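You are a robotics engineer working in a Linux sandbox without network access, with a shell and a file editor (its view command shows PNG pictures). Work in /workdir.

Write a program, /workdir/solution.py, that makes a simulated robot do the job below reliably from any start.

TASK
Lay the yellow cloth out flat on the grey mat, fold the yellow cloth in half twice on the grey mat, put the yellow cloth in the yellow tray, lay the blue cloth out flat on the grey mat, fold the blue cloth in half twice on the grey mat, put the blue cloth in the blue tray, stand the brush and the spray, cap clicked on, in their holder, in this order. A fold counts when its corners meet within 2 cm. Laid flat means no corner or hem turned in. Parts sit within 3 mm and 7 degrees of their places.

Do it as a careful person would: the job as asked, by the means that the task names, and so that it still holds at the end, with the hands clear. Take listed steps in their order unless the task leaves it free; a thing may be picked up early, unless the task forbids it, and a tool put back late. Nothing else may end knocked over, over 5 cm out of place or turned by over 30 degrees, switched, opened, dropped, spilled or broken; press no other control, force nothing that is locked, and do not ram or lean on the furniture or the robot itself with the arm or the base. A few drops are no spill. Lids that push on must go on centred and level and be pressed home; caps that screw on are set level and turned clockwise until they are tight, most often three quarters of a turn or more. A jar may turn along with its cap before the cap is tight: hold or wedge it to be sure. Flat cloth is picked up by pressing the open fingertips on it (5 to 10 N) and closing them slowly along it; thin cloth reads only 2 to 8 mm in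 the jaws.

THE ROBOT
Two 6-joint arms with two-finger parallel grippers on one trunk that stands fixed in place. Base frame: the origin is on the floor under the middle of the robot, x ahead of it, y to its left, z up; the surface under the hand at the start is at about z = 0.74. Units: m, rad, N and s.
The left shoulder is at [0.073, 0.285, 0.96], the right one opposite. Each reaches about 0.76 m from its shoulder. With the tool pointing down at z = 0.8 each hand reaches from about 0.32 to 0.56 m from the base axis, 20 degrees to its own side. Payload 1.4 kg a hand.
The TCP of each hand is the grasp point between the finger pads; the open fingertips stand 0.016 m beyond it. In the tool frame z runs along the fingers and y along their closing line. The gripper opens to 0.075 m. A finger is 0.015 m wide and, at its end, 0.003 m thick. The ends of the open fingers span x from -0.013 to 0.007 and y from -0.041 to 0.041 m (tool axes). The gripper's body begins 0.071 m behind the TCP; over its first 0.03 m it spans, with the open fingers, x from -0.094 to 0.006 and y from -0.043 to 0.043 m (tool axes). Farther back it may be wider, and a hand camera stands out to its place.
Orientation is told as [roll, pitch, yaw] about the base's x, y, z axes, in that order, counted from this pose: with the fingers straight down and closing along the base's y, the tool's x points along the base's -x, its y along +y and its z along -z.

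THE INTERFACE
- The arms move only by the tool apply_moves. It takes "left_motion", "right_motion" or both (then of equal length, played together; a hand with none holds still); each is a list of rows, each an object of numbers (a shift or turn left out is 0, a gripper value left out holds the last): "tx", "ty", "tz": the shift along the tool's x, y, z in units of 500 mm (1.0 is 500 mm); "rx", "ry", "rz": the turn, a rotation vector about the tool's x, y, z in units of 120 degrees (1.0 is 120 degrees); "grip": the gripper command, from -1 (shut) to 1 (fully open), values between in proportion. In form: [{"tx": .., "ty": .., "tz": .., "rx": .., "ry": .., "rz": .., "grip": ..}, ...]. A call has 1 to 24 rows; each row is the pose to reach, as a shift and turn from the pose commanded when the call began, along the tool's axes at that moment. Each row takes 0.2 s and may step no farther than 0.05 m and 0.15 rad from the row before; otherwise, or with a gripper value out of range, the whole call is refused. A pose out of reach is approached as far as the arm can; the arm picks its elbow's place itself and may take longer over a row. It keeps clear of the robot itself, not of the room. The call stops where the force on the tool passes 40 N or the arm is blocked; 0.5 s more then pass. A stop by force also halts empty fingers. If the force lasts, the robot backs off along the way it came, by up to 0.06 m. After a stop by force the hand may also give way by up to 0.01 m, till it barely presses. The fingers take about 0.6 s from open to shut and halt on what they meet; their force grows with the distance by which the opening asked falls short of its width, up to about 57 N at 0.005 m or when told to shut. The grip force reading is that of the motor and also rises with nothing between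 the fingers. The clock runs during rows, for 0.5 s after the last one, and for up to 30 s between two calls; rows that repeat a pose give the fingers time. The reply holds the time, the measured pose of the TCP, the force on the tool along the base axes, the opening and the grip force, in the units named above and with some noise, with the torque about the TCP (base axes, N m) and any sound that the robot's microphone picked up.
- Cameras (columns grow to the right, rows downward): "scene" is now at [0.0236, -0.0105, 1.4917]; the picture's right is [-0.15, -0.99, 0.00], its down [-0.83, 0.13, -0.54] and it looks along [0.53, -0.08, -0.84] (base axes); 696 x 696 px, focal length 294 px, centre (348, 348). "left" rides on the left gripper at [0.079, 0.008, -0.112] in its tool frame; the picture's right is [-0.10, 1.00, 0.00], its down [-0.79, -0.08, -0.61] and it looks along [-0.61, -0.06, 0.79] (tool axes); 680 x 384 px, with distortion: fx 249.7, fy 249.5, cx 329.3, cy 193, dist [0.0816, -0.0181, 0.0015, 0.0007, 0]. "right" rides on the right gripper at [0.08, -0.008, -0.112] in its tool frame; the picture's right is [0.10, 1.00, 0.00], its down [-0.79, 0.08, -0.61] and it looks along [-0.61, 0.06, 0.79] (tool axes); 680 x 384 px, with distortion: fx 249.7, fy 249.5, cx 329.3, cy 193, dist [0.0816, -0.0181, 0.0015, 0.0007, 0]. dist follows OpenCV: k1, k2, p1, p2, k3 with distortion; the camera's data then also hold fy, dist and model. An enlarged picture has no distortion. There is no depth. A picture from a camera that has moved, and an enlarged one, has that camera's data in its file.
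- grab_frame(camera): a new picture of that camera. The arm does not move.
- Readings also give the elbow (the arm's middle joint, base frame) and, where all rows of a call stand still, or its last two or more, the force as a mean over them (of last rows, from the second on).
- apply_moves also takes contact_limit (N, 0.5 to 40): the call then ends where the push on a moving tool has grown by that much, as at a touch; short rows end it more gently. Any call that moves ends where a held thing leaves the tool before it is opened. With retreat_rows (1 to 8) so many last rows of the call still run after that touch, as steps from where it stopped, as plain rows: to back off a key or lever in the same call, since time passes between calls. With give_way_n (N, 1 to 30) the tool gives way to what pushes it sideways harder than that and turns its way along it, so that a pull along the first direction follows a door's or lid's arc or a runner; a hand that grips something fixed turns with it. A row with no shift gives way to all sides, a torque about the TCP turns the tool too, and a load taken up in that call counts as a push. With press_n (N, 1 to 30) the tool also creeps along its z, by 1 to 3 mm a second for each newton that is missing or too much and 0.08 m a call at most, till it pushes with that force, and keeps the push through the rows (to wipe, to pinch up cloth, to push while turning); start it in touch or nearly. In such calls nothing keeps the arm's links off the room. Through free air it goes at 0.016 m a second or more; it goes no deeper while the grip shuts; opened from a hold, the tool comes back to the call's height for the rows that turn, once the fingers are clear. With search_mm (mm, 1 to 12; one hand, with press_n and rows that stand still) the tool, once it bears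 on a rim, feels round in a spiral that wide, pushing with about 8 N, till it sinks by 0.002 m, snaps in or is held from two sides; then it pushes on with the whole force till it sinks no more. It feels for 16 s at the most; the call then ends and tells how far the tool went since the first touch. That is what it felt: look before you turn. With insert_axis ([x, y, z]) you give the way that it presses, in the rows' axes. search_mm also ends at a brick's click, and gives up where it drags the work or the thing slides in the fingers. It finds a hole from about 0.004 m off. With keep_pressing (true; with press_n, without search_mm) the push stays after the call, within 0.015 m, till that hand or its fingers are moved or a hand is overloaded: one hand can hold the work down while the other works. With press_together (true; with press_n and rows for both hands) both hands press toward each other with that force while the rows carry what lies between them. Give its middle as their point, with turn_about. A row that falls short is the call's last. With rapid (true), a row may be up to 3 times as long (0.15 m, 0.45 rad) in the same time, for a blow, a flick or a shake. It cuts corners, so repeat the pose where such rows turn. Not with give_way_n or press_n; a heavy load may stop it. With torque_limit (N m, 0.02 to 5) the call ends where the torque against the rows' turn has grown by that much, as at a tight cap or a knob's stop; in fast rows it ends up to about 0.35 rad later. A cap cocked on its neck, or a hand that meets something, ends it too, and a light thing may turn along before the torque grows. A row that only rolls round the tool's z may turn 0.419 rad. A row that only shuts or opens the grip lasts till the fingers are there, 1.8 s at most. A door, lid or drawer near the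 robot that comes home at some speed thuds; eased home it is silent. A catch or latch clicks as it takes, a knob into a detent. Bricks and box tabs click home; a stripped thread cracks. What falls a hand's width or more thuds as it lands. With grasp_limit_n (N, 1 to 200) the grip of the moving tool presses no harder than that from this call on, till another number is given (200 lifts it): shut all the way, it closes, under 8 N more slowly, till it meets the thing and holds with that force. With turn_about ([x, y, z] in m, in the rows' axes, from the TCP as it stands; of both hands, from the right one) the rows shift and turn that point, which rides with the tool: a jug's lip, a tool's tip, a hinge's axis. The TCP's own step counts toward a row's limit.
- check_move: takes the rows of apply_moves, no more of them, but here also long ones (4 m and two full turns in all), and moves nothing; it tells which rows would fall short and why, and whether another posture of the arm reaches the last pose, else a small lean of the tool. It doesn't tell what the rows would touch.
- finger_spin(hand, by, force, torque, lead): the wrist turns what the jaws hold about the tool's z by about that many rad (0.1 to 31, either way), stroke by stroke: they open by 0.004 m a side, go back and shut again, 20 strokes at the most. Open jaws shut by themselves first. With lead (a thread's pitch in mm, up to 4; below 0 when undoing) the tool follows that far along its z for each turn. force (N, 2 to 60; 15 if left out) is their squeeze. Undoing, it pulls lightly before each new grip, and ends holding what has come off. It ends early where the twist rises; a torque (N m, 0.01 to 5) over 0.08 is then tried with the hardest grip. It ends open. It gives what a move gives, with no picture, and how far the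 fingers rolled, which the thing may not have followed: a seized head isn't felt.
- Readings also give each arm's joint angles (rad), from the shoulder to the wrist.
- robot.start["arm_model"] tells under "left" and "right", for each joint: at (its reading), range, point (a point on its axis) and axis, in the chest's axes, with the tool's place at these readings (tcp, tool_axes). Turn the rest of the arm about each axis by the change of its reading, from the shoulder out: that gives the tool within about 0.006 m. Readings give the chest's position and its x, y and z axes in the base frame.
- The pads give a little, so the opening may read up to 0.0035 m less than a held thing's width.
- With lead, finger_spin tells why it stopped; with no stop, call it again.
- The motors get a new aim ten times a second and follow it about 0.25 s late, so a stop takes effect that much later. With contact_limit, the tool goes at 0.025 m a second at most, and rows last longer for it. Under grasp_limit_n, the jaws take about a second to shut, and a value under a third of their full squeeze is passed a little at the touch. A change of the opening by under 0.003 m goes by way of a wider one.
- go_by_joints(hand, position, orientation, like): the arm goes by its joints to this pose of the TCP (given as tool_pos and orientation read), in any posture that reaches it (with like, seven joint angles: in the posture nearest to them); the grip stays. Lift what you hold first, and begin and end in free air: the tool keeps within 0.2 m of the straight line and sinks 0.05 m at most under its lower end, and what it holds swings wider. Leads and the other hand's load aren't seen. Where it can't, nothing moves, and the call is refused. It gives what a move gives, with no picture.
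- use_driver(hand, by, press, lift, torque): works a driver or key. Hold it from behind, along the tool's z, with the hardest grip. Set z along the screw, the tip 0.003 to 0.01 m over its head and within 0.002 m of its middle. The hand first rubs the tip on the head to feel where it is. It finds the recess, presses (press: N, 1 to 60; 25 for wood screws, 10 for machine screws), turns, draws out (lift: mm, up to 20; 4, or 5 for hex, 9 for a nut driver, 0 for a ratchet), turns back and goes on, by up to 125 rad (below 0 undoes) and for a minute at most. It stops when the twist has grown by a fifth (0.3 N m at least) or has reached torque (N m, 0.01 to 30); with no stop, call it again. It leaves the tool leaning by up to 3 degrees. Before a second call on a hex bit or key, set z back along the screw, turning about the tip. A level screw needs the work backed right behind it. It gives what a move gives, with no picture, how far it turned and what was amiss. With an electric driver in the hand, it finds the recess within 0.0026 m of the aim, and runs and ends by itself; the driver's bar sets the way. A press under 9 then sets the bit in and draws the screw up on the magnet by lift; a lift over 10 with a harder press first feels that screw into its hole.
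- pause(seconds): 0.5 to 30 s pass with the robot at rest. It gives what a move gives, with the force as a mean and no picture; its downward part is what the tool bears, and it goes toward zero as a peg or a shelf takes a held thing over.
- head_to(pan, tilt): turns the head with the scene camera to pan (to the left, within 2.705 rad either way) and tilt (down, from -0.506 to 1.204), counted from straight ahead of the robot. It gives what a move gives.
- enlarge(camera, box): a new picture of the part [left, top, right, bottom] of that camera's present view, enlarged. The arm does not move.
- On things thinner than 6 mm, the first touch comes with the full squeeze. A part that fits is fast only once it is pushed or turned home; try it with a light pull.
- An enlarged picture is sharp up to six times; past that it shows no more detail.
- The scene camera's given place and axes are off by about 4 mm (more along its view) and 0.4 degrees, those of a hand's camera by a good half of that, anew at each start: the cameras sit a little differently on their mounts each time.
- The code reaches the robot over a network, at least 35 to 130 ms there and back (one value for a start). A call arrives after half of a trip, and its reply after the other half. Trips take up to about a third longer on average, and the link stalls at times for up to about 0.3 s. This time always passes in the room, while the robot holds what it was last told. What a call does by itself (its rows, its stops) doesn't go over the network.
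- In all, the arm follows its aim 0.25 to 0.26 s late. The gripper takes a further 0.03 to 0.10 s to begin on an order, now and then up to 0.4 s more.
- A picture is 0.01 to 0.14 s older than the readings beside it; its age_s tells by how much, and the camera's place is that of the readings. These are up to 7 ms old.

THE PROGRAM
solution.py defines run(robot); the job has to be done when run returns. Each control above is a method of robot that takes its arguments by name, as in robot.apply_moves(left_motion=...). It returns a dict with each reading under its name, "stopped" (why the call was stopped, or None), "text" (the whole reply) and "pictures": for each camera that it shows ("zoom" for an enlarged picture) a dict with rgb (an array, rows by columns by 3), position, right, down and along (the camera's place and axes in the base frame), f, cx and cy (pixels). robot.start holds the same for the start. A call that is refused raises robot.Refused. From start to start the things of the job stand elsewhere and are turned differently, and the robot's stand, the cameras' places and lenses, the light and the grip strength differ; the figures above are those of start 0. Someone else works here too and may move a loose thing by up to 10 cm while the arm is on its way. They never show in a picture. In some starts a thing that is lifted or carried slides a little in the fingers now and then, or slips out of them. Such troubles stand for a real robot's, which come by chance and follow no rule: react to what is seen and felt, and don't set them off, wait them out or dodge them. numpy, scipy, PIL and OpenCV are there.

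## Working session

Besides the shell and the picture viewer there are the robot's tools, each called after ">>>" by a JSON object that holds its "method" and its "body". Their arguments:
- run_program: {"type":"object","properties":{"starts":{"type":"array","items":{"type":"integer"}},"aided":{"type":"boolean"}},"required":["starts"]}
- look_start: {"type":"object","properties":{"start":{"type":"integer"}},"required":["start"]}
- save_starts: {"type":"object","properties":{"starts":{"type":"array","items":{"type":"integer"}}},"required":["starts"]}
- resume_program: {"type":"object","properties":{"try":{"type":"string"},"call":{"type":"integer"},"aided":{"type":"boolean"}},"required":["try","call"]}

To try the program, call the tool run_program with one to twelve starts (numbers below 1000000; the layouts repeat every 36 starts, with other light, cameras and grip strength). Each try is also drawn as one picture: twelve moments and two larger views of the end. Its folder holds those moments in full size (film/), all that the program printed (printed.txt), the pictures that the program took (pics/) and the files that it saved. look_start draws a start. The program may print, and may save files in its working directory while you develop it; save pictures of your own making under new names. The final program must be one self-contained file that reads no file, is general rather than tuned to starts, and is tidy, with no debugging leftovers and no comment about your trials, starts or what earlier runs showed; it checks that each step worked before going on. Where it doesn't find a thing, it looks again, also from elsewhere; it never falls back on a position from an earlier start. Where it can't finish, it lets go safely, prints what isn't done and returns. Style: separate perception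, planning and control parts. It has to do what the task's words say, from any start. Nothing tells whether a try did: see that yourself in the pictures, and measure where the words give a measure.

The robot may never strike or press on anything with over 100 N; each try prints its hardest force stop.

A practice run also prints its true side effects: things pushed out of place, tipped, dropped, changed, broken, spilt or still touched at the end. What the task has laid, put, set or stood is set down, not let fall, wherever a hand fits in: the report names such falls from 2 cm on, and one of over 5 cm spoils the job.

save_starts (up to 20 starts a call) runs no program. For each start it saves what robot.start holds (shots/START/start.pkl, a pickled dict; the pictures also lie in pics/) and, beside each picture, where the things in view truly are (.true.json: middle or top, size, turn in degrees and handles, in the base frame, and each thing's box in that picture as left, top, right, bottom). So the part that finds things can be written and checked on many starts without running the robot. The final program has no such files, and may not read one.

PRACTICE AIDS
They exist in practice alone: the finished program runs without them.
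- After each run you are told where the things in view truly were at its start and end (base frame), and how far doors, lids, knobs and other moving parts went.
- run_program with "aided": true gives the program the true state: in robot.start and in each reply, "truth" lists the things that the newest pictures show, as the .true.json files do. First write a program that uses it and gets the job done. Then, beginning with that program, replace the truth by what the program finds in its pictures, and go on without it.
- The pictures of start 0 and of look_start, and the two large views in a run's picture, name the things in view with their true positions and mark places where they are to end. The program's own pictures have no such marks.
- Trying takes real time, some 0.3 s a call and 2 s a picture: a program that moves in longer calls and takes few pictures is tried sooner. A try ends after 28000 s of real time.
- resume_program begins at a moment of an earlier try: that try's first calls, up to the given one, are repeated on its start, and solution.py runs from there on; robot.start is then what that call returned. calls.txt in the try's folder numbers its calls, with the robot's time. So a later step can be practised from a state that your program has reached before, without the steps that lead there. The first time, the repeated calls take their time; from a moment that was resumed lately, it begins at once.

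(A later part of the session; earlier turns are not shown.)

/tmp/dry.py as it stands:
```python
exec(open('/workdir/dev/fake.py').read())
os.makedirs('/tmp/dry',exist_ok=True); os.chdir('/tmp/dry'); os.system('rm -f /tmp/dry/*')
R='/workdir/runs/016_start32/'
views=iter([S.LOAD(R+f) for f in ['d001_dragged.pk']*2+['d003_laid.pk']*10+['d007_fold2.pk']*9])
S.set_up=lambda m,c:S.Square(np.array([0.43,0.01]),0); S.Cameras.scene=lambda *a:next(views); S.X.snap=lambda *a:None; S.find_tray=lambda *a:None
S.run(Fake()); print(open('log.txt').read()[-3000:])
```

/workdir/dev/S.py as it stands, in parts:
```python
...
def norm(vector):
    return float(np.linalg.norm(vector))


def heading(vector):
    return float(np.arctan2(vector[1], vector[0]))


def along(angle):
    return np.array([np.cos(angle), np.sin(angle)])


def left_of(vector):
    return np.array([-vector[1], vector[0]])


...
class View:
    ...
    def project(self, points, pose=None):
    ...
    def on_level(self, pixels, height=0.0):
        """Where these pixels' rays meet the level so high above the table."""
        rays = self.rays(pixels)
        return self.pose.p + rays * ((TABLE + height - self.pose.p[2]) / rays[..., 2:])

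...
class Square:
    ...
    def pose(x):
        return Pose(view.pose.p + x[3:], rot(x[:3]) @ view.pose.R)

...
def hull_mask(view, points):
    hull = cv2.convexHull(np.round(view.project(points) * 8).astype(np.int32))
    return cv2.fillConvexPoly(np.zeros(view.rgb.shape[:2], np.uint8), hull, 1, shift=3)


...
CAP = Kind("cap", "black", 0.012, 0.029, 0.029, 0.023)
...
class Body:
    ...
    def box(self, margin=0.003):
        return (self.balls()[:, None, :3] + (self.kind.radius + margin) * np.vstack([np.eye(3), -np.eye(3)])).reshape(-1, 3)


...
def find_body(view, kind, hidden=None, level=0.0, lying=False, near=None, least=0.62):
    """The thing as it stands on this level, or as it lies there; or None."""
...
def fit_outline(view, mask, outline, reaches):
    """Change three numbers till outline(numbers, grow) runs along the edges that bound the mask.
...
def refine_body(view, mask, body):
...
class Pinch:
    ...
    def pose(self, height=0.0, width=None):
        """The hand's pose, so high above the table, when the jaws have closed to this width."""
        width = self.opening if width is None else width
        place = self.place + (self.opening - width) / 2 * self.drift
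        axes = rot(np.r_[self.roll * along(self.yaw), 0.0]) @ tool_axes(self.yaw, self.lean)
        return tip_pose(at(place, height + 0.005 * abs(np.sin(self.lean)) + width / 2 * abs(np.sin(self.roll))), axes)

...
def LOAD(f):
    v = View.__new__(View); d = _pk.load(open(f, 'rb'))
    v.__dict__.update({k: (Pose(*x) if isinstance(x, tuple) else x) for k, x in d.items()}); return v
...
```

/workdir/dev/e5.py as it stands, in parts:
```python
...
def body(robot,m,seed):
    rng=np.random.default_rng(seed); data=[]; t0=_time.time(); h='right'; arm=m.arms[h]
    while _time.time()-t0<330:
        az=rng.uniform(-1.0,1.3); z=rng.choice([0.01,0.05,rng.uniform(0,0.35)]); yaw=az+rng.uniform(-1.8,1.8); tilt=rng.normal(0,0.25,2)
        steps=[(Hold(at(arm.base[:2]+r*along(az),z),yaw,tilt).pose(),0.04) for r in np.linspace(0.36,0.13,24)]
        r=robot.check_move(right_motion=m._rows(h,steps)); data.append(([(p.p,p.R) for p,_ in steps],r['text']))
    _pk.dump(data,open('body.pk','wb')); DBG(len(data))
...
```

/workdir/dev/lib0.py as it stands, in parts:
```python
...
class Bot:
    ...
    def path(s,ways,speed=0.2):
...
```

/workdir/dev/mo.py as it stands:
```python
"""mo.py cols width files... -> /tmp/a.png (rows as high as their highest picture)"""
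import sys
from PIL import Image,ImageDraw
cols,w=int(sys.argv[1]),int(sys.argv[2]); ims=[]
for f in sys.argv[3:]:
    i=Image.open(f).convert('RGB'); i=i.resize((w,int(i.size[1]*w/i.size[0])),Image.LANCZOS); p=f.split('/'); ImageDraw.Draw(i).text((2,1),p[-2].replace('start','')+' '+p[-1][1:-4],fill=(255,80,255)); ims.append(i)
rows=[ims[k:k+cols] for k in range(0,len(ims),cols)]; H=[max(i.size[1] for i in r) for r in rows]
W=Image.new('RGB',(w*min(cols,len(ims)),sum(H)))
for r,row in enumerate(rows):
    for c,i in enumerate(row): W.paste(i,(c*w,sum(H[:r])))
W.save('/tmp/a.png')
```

```bash
cd /workdir && cat > dev/t_ring2.py <<'EOF'
import sys,glob; sys.path.insert(0,'/workdir/dev')
from S import *
def own(view, body):
    grey=cv2.GaussianBlur(view.rgb,(0,0),0.7).max(-1)
    return (grey < 1.5*np.median(grey[hull_mask(view, body.box(-0.004))>0])).astype(np.uint8)
ims=[]
for f in sorted(glob.glob('runs/022_start*/d*_sight_cap.pk')):
    v=LOAD(f); tip=v.on_level(np.array(v.rgb.shape[1::-1])/2,0.015); b=find_body(v,CAP,least=0.45,near=(tip,0.015))
    mask=own(v,b); b=refine_body(v,mask,b); base=heading(v.pose.p-b.foot); out=[]; im=v.rgb.copy()
    for z,a0 in ((0,0),(0.029,np.pi)):
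        ang=base+a0+np.linspace(-1.5,1.5,25)
        def outline(x,grow):
            r=0.012+x[0]/1000+grow; c=b.foot+[0,0,z]+np.r_[x[1]/1000*along(base)+x[2]/1000*left_of(along(base)),0]
            return c+np.c_[r*along(ang).T,np.zeros(len(ang))]
        x,found=fit_outline(v,mask,outline,(0.003,0.002,0.0015)); out+=[(round(12+x[0],2),x[1:].round(2),found.sum())]
        for p in v.project(outline(x,0))[found]: cv2.circle(im,tuple(np.round(p).astype(int).tolist()),2,(255,0,255),-1)
    s=b.foot-v.pose.p; print(f,out,'view',round(np.degrees(np.arctan2(norm(s[:2]),-s[2])))); ims.append(cv2.resize(im,(453,256)))
cv2.imwrite('/tmp/a.png',np.vstack([np.hstack(ims[k:k+3]) for k in (0,3,6)])[...,::-1])
EOF
python3 dev/t_ring2.py
```

```text
runs/022_start0/d015_sight_cap.pk [(np.float64(11.43), array([-0.37, -0.74]), np.int64(20)), (np.float64(11.19), array([ 0.38, -0.84]), np.int64(25))] view 33
runs/022_start0/d017_sight_cap.pk [(np.float64(11.57), array([ 0.12, -0.42]), np.int64(24)), (np.float64(11.1), array([ 1.07, -0.41]), np.int64(25))] view 41
runs/022_start0/d057_sight_cap.pk [(np.float64(11.47), array([-0.44, -0.74]), np.int64(20)), (np.float64(11.18), array([ 0.38, -0.83]), np.int64(25))] view 34
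runs/022_start0/d059_sight_cap.pk [(np.float64(11.49), array([ 0.16, -0.44]), np.int64(24)), (np.float64(11.08), array([ 1.07, -0.44]), np.int64(25))] view 41
runs/022_start18/d025_sight_cap.pk [(np.float64(12.26), array([-0.32, -0.21]), np.int64(21)), (np.float64(11.32), array([0.42, 0.12]), np.int64(19))] view 9
runs/022_start18/d027_sight_cap.pk [(np.float64(12.59), array([-0.52, -0.32]), np.int64(20)), (np.float64(12.17), array([-4.99,  0.94]), np.int64(2))] view 15
runs/022_start5/d015_sight_cap.pk [(np.float64(13.58), array([-1.96,  0.32]), np.int64(18)), (np.float64(11.41), array([-0.56,  0.2 ]), np.int64(23))] view 2
runs/022_start5/d017_sight_cap.pk [(np.float64(14.04), array([-2.3 ,  0.26]), np.int64(25)), (np.float64(11.86), array([ 1.06, -0.22]), np.int64(11))] view 5
runs/022_start5/d025_sight_cap.pk [(np.float64(13.46), array([-1.97, -0.04]), np.int64(25)), (np.float64(11.4), array([-0.57, -0.01]), np.int64(25))] view 2
runs/022_start5/d027_sight_cap.pk [(np.float64(17.32), array([-5.66, -0.58]), np.int64(15)), (np.float64(12.61), array([1.84, 0.91]), np.int64(11))] view 5
```

View /tmp/a.png

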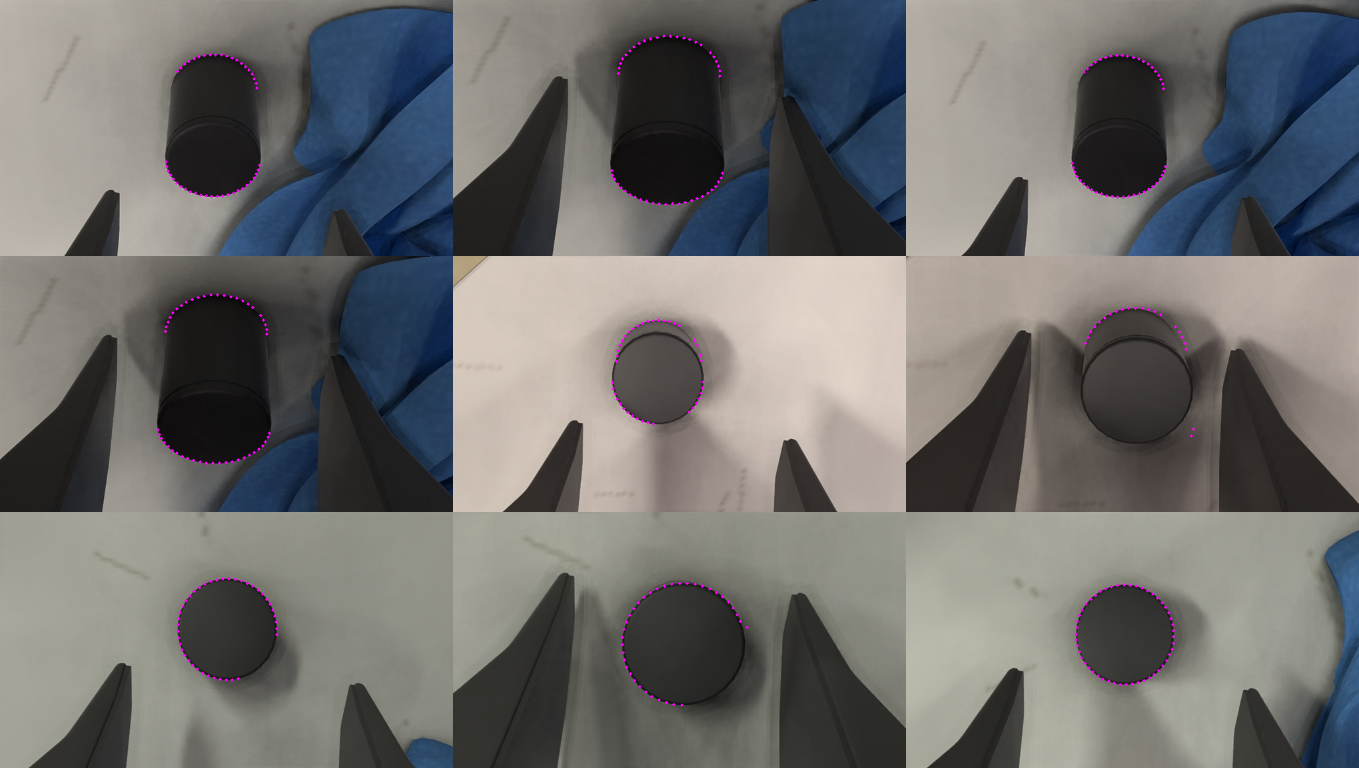

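```bash
cd /workdir && python3 - <<'EOF'
import sys; sys.path.insert(0,'dev')
from S import *
for n,f in enumerate(['runs/022_start0/d011_items.pk','runs/022_start18/d041_items.pk']):
    import os,glob
    if not os.path.exists(f): f=sorted(glob.glob(os.path.dirname(f)+'/d*_items.pk'))[-1]
    cv2.imwrite(f'/tmp/i{n}.png',LOAD(f).rgb[...,::-1])
EOF
mkdir -p /tmp/x && mv /tmp/i0.png /tmp/i1.png /tmp/x/ && python3 dev/mo.py 2 680 runs/022_start0/d002_sight_brush.jpg runs/022_start0/d006_held_brush.jpg /tmp/x/i0.png /tmp/x/i1.png
```

```text
(no output)
```

View /tmp/a.png

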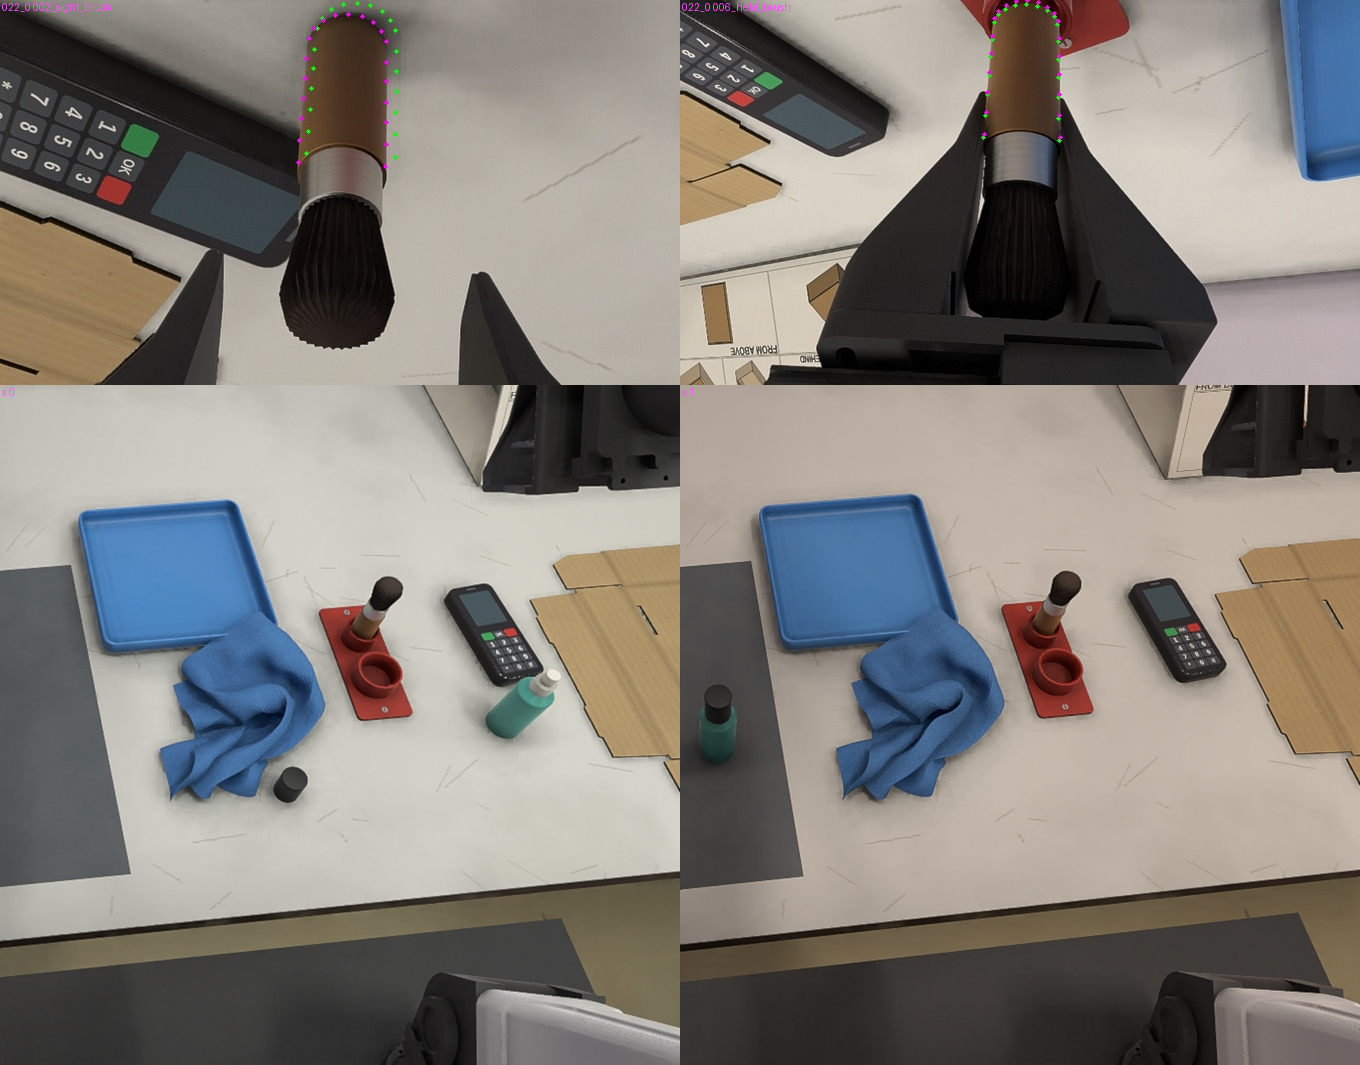

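```bash
cd /workdir && cat dev/t_items.py dev/rooms.py dev/ed.py build.py; ls dev | tr '\n' ' '; ls shots | tr '\n' ' '
```

```text
import sys; sys.path.insert(0,'/workdir/dev')
from prof import *
import glob,time
fs=sorted(glob.glob('runs/010_start*/d005_items.pk'))+sorted(glob.glob('runs/018_start*/d003_items.pk')); ims=[]
for f in fs:
    v=LOAD(f); s=int(f.split('start')[1].split('/')[0]); T=truth(s); t0=time.time(); out=[]; im=v.rgb.copy(); hid=np.zeros(v.rgb.shape[:2],np.uint8)
    h=find_holder(v); m=np.array(T['grey mat']['top'][:2]); sh=h.middle-m-[0.018,-0.440] if h else 0
    for n,k in (('dust brush',BRUSH),('screen spray',SPRAY),('spray cap',CAP)):
        b=find_body(v,k,hid,least=0.3)
        if b is None: out.append('none'); continue
        sc=likeness(v,item_mask(v,k.colour),k,b.foot,b.axis)
        out.append(f"{((b.foot[:2]-sh-T[n]['centre'][:2])*1e3).round(1) if n in T else None} {sc:.2f} |")
        for p in v.project(silhouette(k,b.foot,b.axis,v.pose.p)): cv2.circle(im,tuple(np.round(p).astype(int).tolist()),1,(255,0,255),-1)
        if k is BRUSH: hid|=hull_mask(v,b.box())
    h=find_holder(v); m=np.array(T['grey mat']['top'][:2])
    if h:
        for p in v.project(np.vstack([holder_outline(h,v.pose.p)]+[[at(socket_place(h,k)+SOCKETS[k][1]*along(a),HOLDER_RIM) for a in np.linspace(0,6.28,20)] for k in SOCKETS])): cv2.circle(im,tuple(np.round(p).astype(int).tolist()),1,(0,255,0),-1)
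    print(s,*out,h and ((h.middle-m).round(4),round(np.degrees(h.yaw),1)),round(time.time()-t0,2)); ims.append(im)
cv2.imwrite('/tmp/m.png',np.hstack([ims[0],ims[9]])[...,::-1])
import sys,glob,pickle; sys.path.insert(0,'/workdir/dev')
from S import *
class _M: pass
def room_of(run,things=True):
    d=pickle.load(open(f'/workdir/runs/{run}/cal.pk','rb')); arms={h:Arm(h) for h in HANDS}
    for h in HANDS: arms[h].errors=d[h]
    room=Room(arms,Square(*d['mat']))
    room.trays={c:Square(room.mat.place([0.14,s*0.272]),0.0) for c,s in (('yellow',1),('blue',-1))}
    if things:
        for c,t in room.trays.items(): room.things[c+' tray']=rim_balls(t)
        j=ItemJob.__new__(ItemJob); j.room=room; j.holder=None; j.bodies={}; j.view=LOAD(sorted(glob.glob(f'/workdir/runs/{run}/d*_items.pk'))[0]); j.note(j.view); j.enter()
    return room
def cloth_of(f):
    v=LOAD(f); col='yellow' if colour_mask(v,'yellow').sum()>colour_mask(v,'blue').sum() else 'blue'; c=find_cloth(v,col); return c,Quad(c)
import re
def sub(f,a,b,n=1):
    s=open('/workdir/src/'+f).read(); assert s.count(a)>=1,(f,a); assert n==0 or s.count(a)==n,(f,a,s.count(a)); open('/workdir/src/'+f,'w').write(s.replace(a,b))
def between(f,a,b,new):
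    s=open('/workdir/src/'+f).read(); i=s.index(a); j=s.index(b,i) if b else len(s); open('/workdir/src/'+f,'w').write(s[:i]+new+s[j:])
"""build.py [experiment.py] | build.py final : concatenates src/ into solution.py (and dev/S.py for offline use)."""
import glob,sys,re
src=''.join(open(f).read() for f in sorted(glob.glob('/workdir/src/*.py')))
dbg=open('/workdir/dev/dbg.py').read()
open('/workdir/dev/S.py','w').write(src+dbg)
if len(sys.argv)>1 and sys.argv[1]=='final':
    out=''.join(l for l in src.splitlines(True) if not re.match(r'\s*(DBG|SAVE|SNAP|AIR|SIGHT)\(',l) and '#DEV' not in l).rstrip()+'\n'
else:
    out=src+dbg+''.join(open(f).read() for f in sys.argv[1:])
compile(out,'solution.py','exec')
open('/workdir/solution.py','w').write(out)
S.py __pycache__ body.py cal0.py cal1.py cal2.py cal3.py corners.py dbg.py dry.py e1.py e10.py e11.py e12.py e13.py e14.py e15.py e16.py e17.py e18.py e19.py e2.py e20.py e20_rub.py e21.py e22.py e23.py e3.py e4.py e5.py e6.py e7.py e8.py e9.py ed.py f2.py fake.py hist.py lib0.py meet.py meet2.py mo.py mont.py notch.py p1.py pk2jpg.py prof.py raw.py rooms.py seq.py shade.py t1.py t_feas.py t_hems.py t_items.py t_pairs.py t_plan.py t_plan_items.py t_ring.py t_ring2.py t_stag.py t_tr2.py t_trail.py t_unhook.py tips.py tray.py two.py wp.py xlib.py zoom.py 0 1 10 11 12 13 14 15 16 17 18 19 2 20 21 22 23 24 25 26 27 28 29 3 30 31 32 33 34 35 4 5 6 7 8 9 
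```

```bash
cd /workdir && cat dev/t_plan_items.py dev/prof.py dev/fake.py dev/dry.py
```

```text
import sys; sys.path.insert(0,'/workdir/dev')
from prof import *
import time
def yl(p): return (round(np.degrees(heading(p.R[:2,1])-np.pi/2)), round(float(np.arcsin(p.R[2,0]*-1)),1))
for s in map(int,sys.argv[1:]):
    T=truth(s); mat=Square(np.array(T['grey mat']['top'][:2]),0); room=Room({h:Arm(h) for h in HANDS},mat); holder=Square(mat.middle+[0.017,-0.4405],0)
    room.things['holder']=holder_balls(holder); room.things['blue']=rim_balls(Square(mat.middle+[0.14,-0.272],0))
    room.things['clutter']=np.array([[*at(mat.middle+[0.035+dx,-0.575+dy],0.008),0.008] for dx in np.arange(-0.05,0.051,0.01) for dy in (-0.017,0,0.017)])
    B={k:Body(k,at(T[n]['centre']),UP) for n,k in (('dust brush',BRUSH),('screen spray',SPRAY),('spray cap',CAP)) if n in T}
    if len(B)<3: print(s,'missing'); continue
    for k,b in B.items(): room.things[k.name]=b.balls()
    out=[]; t0=time.time()
    for k,foot,entry,onto in ((BRUSH,at(socket_place(holder,BRUSH),HOLDER_FLOOR),0.033,()),(CAP,at(B[SPRAY].foot,CAP_SEAT),0.04,('spray',)),(SPRAY,at(socket_place(holder,SPRAY),HOLDER_FLOOR),0.033,())):
        p=plan_transfer(room,B[k],foot,entry,onto); out.append(p and (yl(p.grasp),yl(p.way[-1]),round((p.way[2].p[2]-p.grasp.p[2])*1e3)))
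        room.things[k.name]=Body(k,foot,UP).balls()
        if k is CAP: del room.things['cap']
    print(s,*out,round(time.time()-t0,1))
import sys,json,glob; sys.path.insert(0,'/workdir/dev')
from S import *
def truth(s): 
    t=json.load(open(f'/workdir/shots/{s}/pics/000_scene.true.json')); t=t if isinstance(t,list) else t.get('things',t)
    return {x['name']:x for x in t[::-1]}
if __name__=='__main__':
    ims=[]
    for s in (21,9):
        v=LOAD(f'runs/018_start{s}/d003_items.pk'); T=truth(s)
        for n in ('screen spray','dust brush','spray cap','holder'):
            c=T[n]['centre'] if n!='holder' else np.array(T['grey mat']['top'])+[0,-0.43,0]
            p=v.project(at(c,0.045 if n in ('screen spray','dust brush') else 0.012)); h=75 if n!='holder' else 100
            ims.append(cv2.resize(cv2.getRectSubPix(v.rgb,(2*h,2*h),tuple(map(float,p))),(480,480),interpolation=cv2.INTER_CUBIC))
    cv2.imwrite('/tmp/m.png',np.vstack([np.hstack(ims[:4]),np.hstack(ims[4:])])[...,::-1])
    print(v.rgb.shape,v.focal)
    for s in range(36):
        T=truth(s); m=np.array(T['grey mat']['top'][:2]); print(s,m,*[(n[:6],np.round(T[n]['centre'][:2],3).tolist(),round(norm(np.array(T[n]['centre'][:2])-[0.06,-0.3]),2)) if n in T else None for n in ('screen spray','dust brush','spray cap')])
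"""Offline dry run: a perfect fake robot that replays saved scene pictures; only catches coding errors."""
import sys,os,pickle,glob,importlib.util,numpy as np
spec=importlib.util.spec_from_file_location('sol','/workdir/solution.py'); S=importlib.util.module_from_spec(spec); sys.modules['sol']=S; spec.loader.exec_module(S)
from scipy.spatial.transform import Rotation
class Fake:
    def __init__(s):
        s.P={h:S.parking_pose(h) for h in S.HANDS}; s.w=dict.fromkeys(S.HANDS,0.075); s.t=0; s.start=s.reply(); s.start['pictures']={'scene':{'f':float(sys.argv[1]) if len(sys.argv)>1 else 290.0}}
    def reply(s):
        r={'time_s':round(s.t,1),'stopped':None,'text':''}
        for h,p in s.P.items(): r.update({h+'_tool_pos':p.p,h+'_orientation':Rotation.from_matrix(p.R@S.POINTING_DOWN).as_euler('xyz'),h+'_gripper_width':max(s.w[h],0.0015),h+'_gripper_force':0,h+'_force':[0,0,0]})
        return r
    def apply_moves(s,rapid=False,**k):
        for h in S.HANDS:
            p0=s.P[h]
            for r in k.get(h+'_motion',[]):
                p=S.Pose(p0.p+p0.R@np.array([r['tx'],r['ty'],r['tz']])*0.5,p0.R@S.rot(np.array([r['rx'],r['ry'],r['rz']])*np.radians(120)))
                f=3 if rapid else 1
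                assert S.norm(p.p-s.P[h].p)<0.05*f and S.norm(S.rot_vector(p.R.T@s.P[h].R))<0.15*f,'row too long'
                s.P[h]=p; s.w[h]=(r['grip']+1)/2*0.075
        s.t+=0.5+0.2*max(len(v) for n,v in k.items() if 'motion' in n); return s.reply()
"""dry.py RUN... : the policy's choices on saved pictures, with mock hands"""
import sys,glob,time,os; sys.path.insert(0,'/workdir/dev')
import S
from rooms import *
S.DBG=lambda *a: None
class Mock:
    def __getattr__(s,n): return lambda *a,**k: (acts.append(n+('F' if getattr(a[0],'flipped',0) else '')), True)[1]
for run in sys.argv[1:]:
    room=room_of(run if glob.glob(f'/workdir/runs/{run}/d*_items.pk') else '033_'+run.split('_')[1])
    for f in sorted(glob.glob(f'/workdir/runs/{run}/d*.pk')):
        if any(w in f for w in ('items','flaps','tray','empty','before','moved')): continue
        j=ClothJob(None,None,room,'yellow',1); j.hands=Mock(); j.cloth,j.quad=cloth_of(f); j.tray=room.trays['yellow']; j.fresh='heap' in f; acts=[]; t=time.time()
        if 'turn' in f: j.layings=['turn']; j.free_hem=np.array([1.0,0])
        for _ in range(4):
            j.state=j.assess()
            if j.state: acts.append('FLAT'); break
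            j.flatten()
            if acts[-1][:4] in ('hang','drag','span'): break
        print(run,f.split('/')[-1],(j.quad.lengths*1e3).round(),(j.quad.corner_gaps*1e3).round(),acts,round(time.time()-t,1))
```

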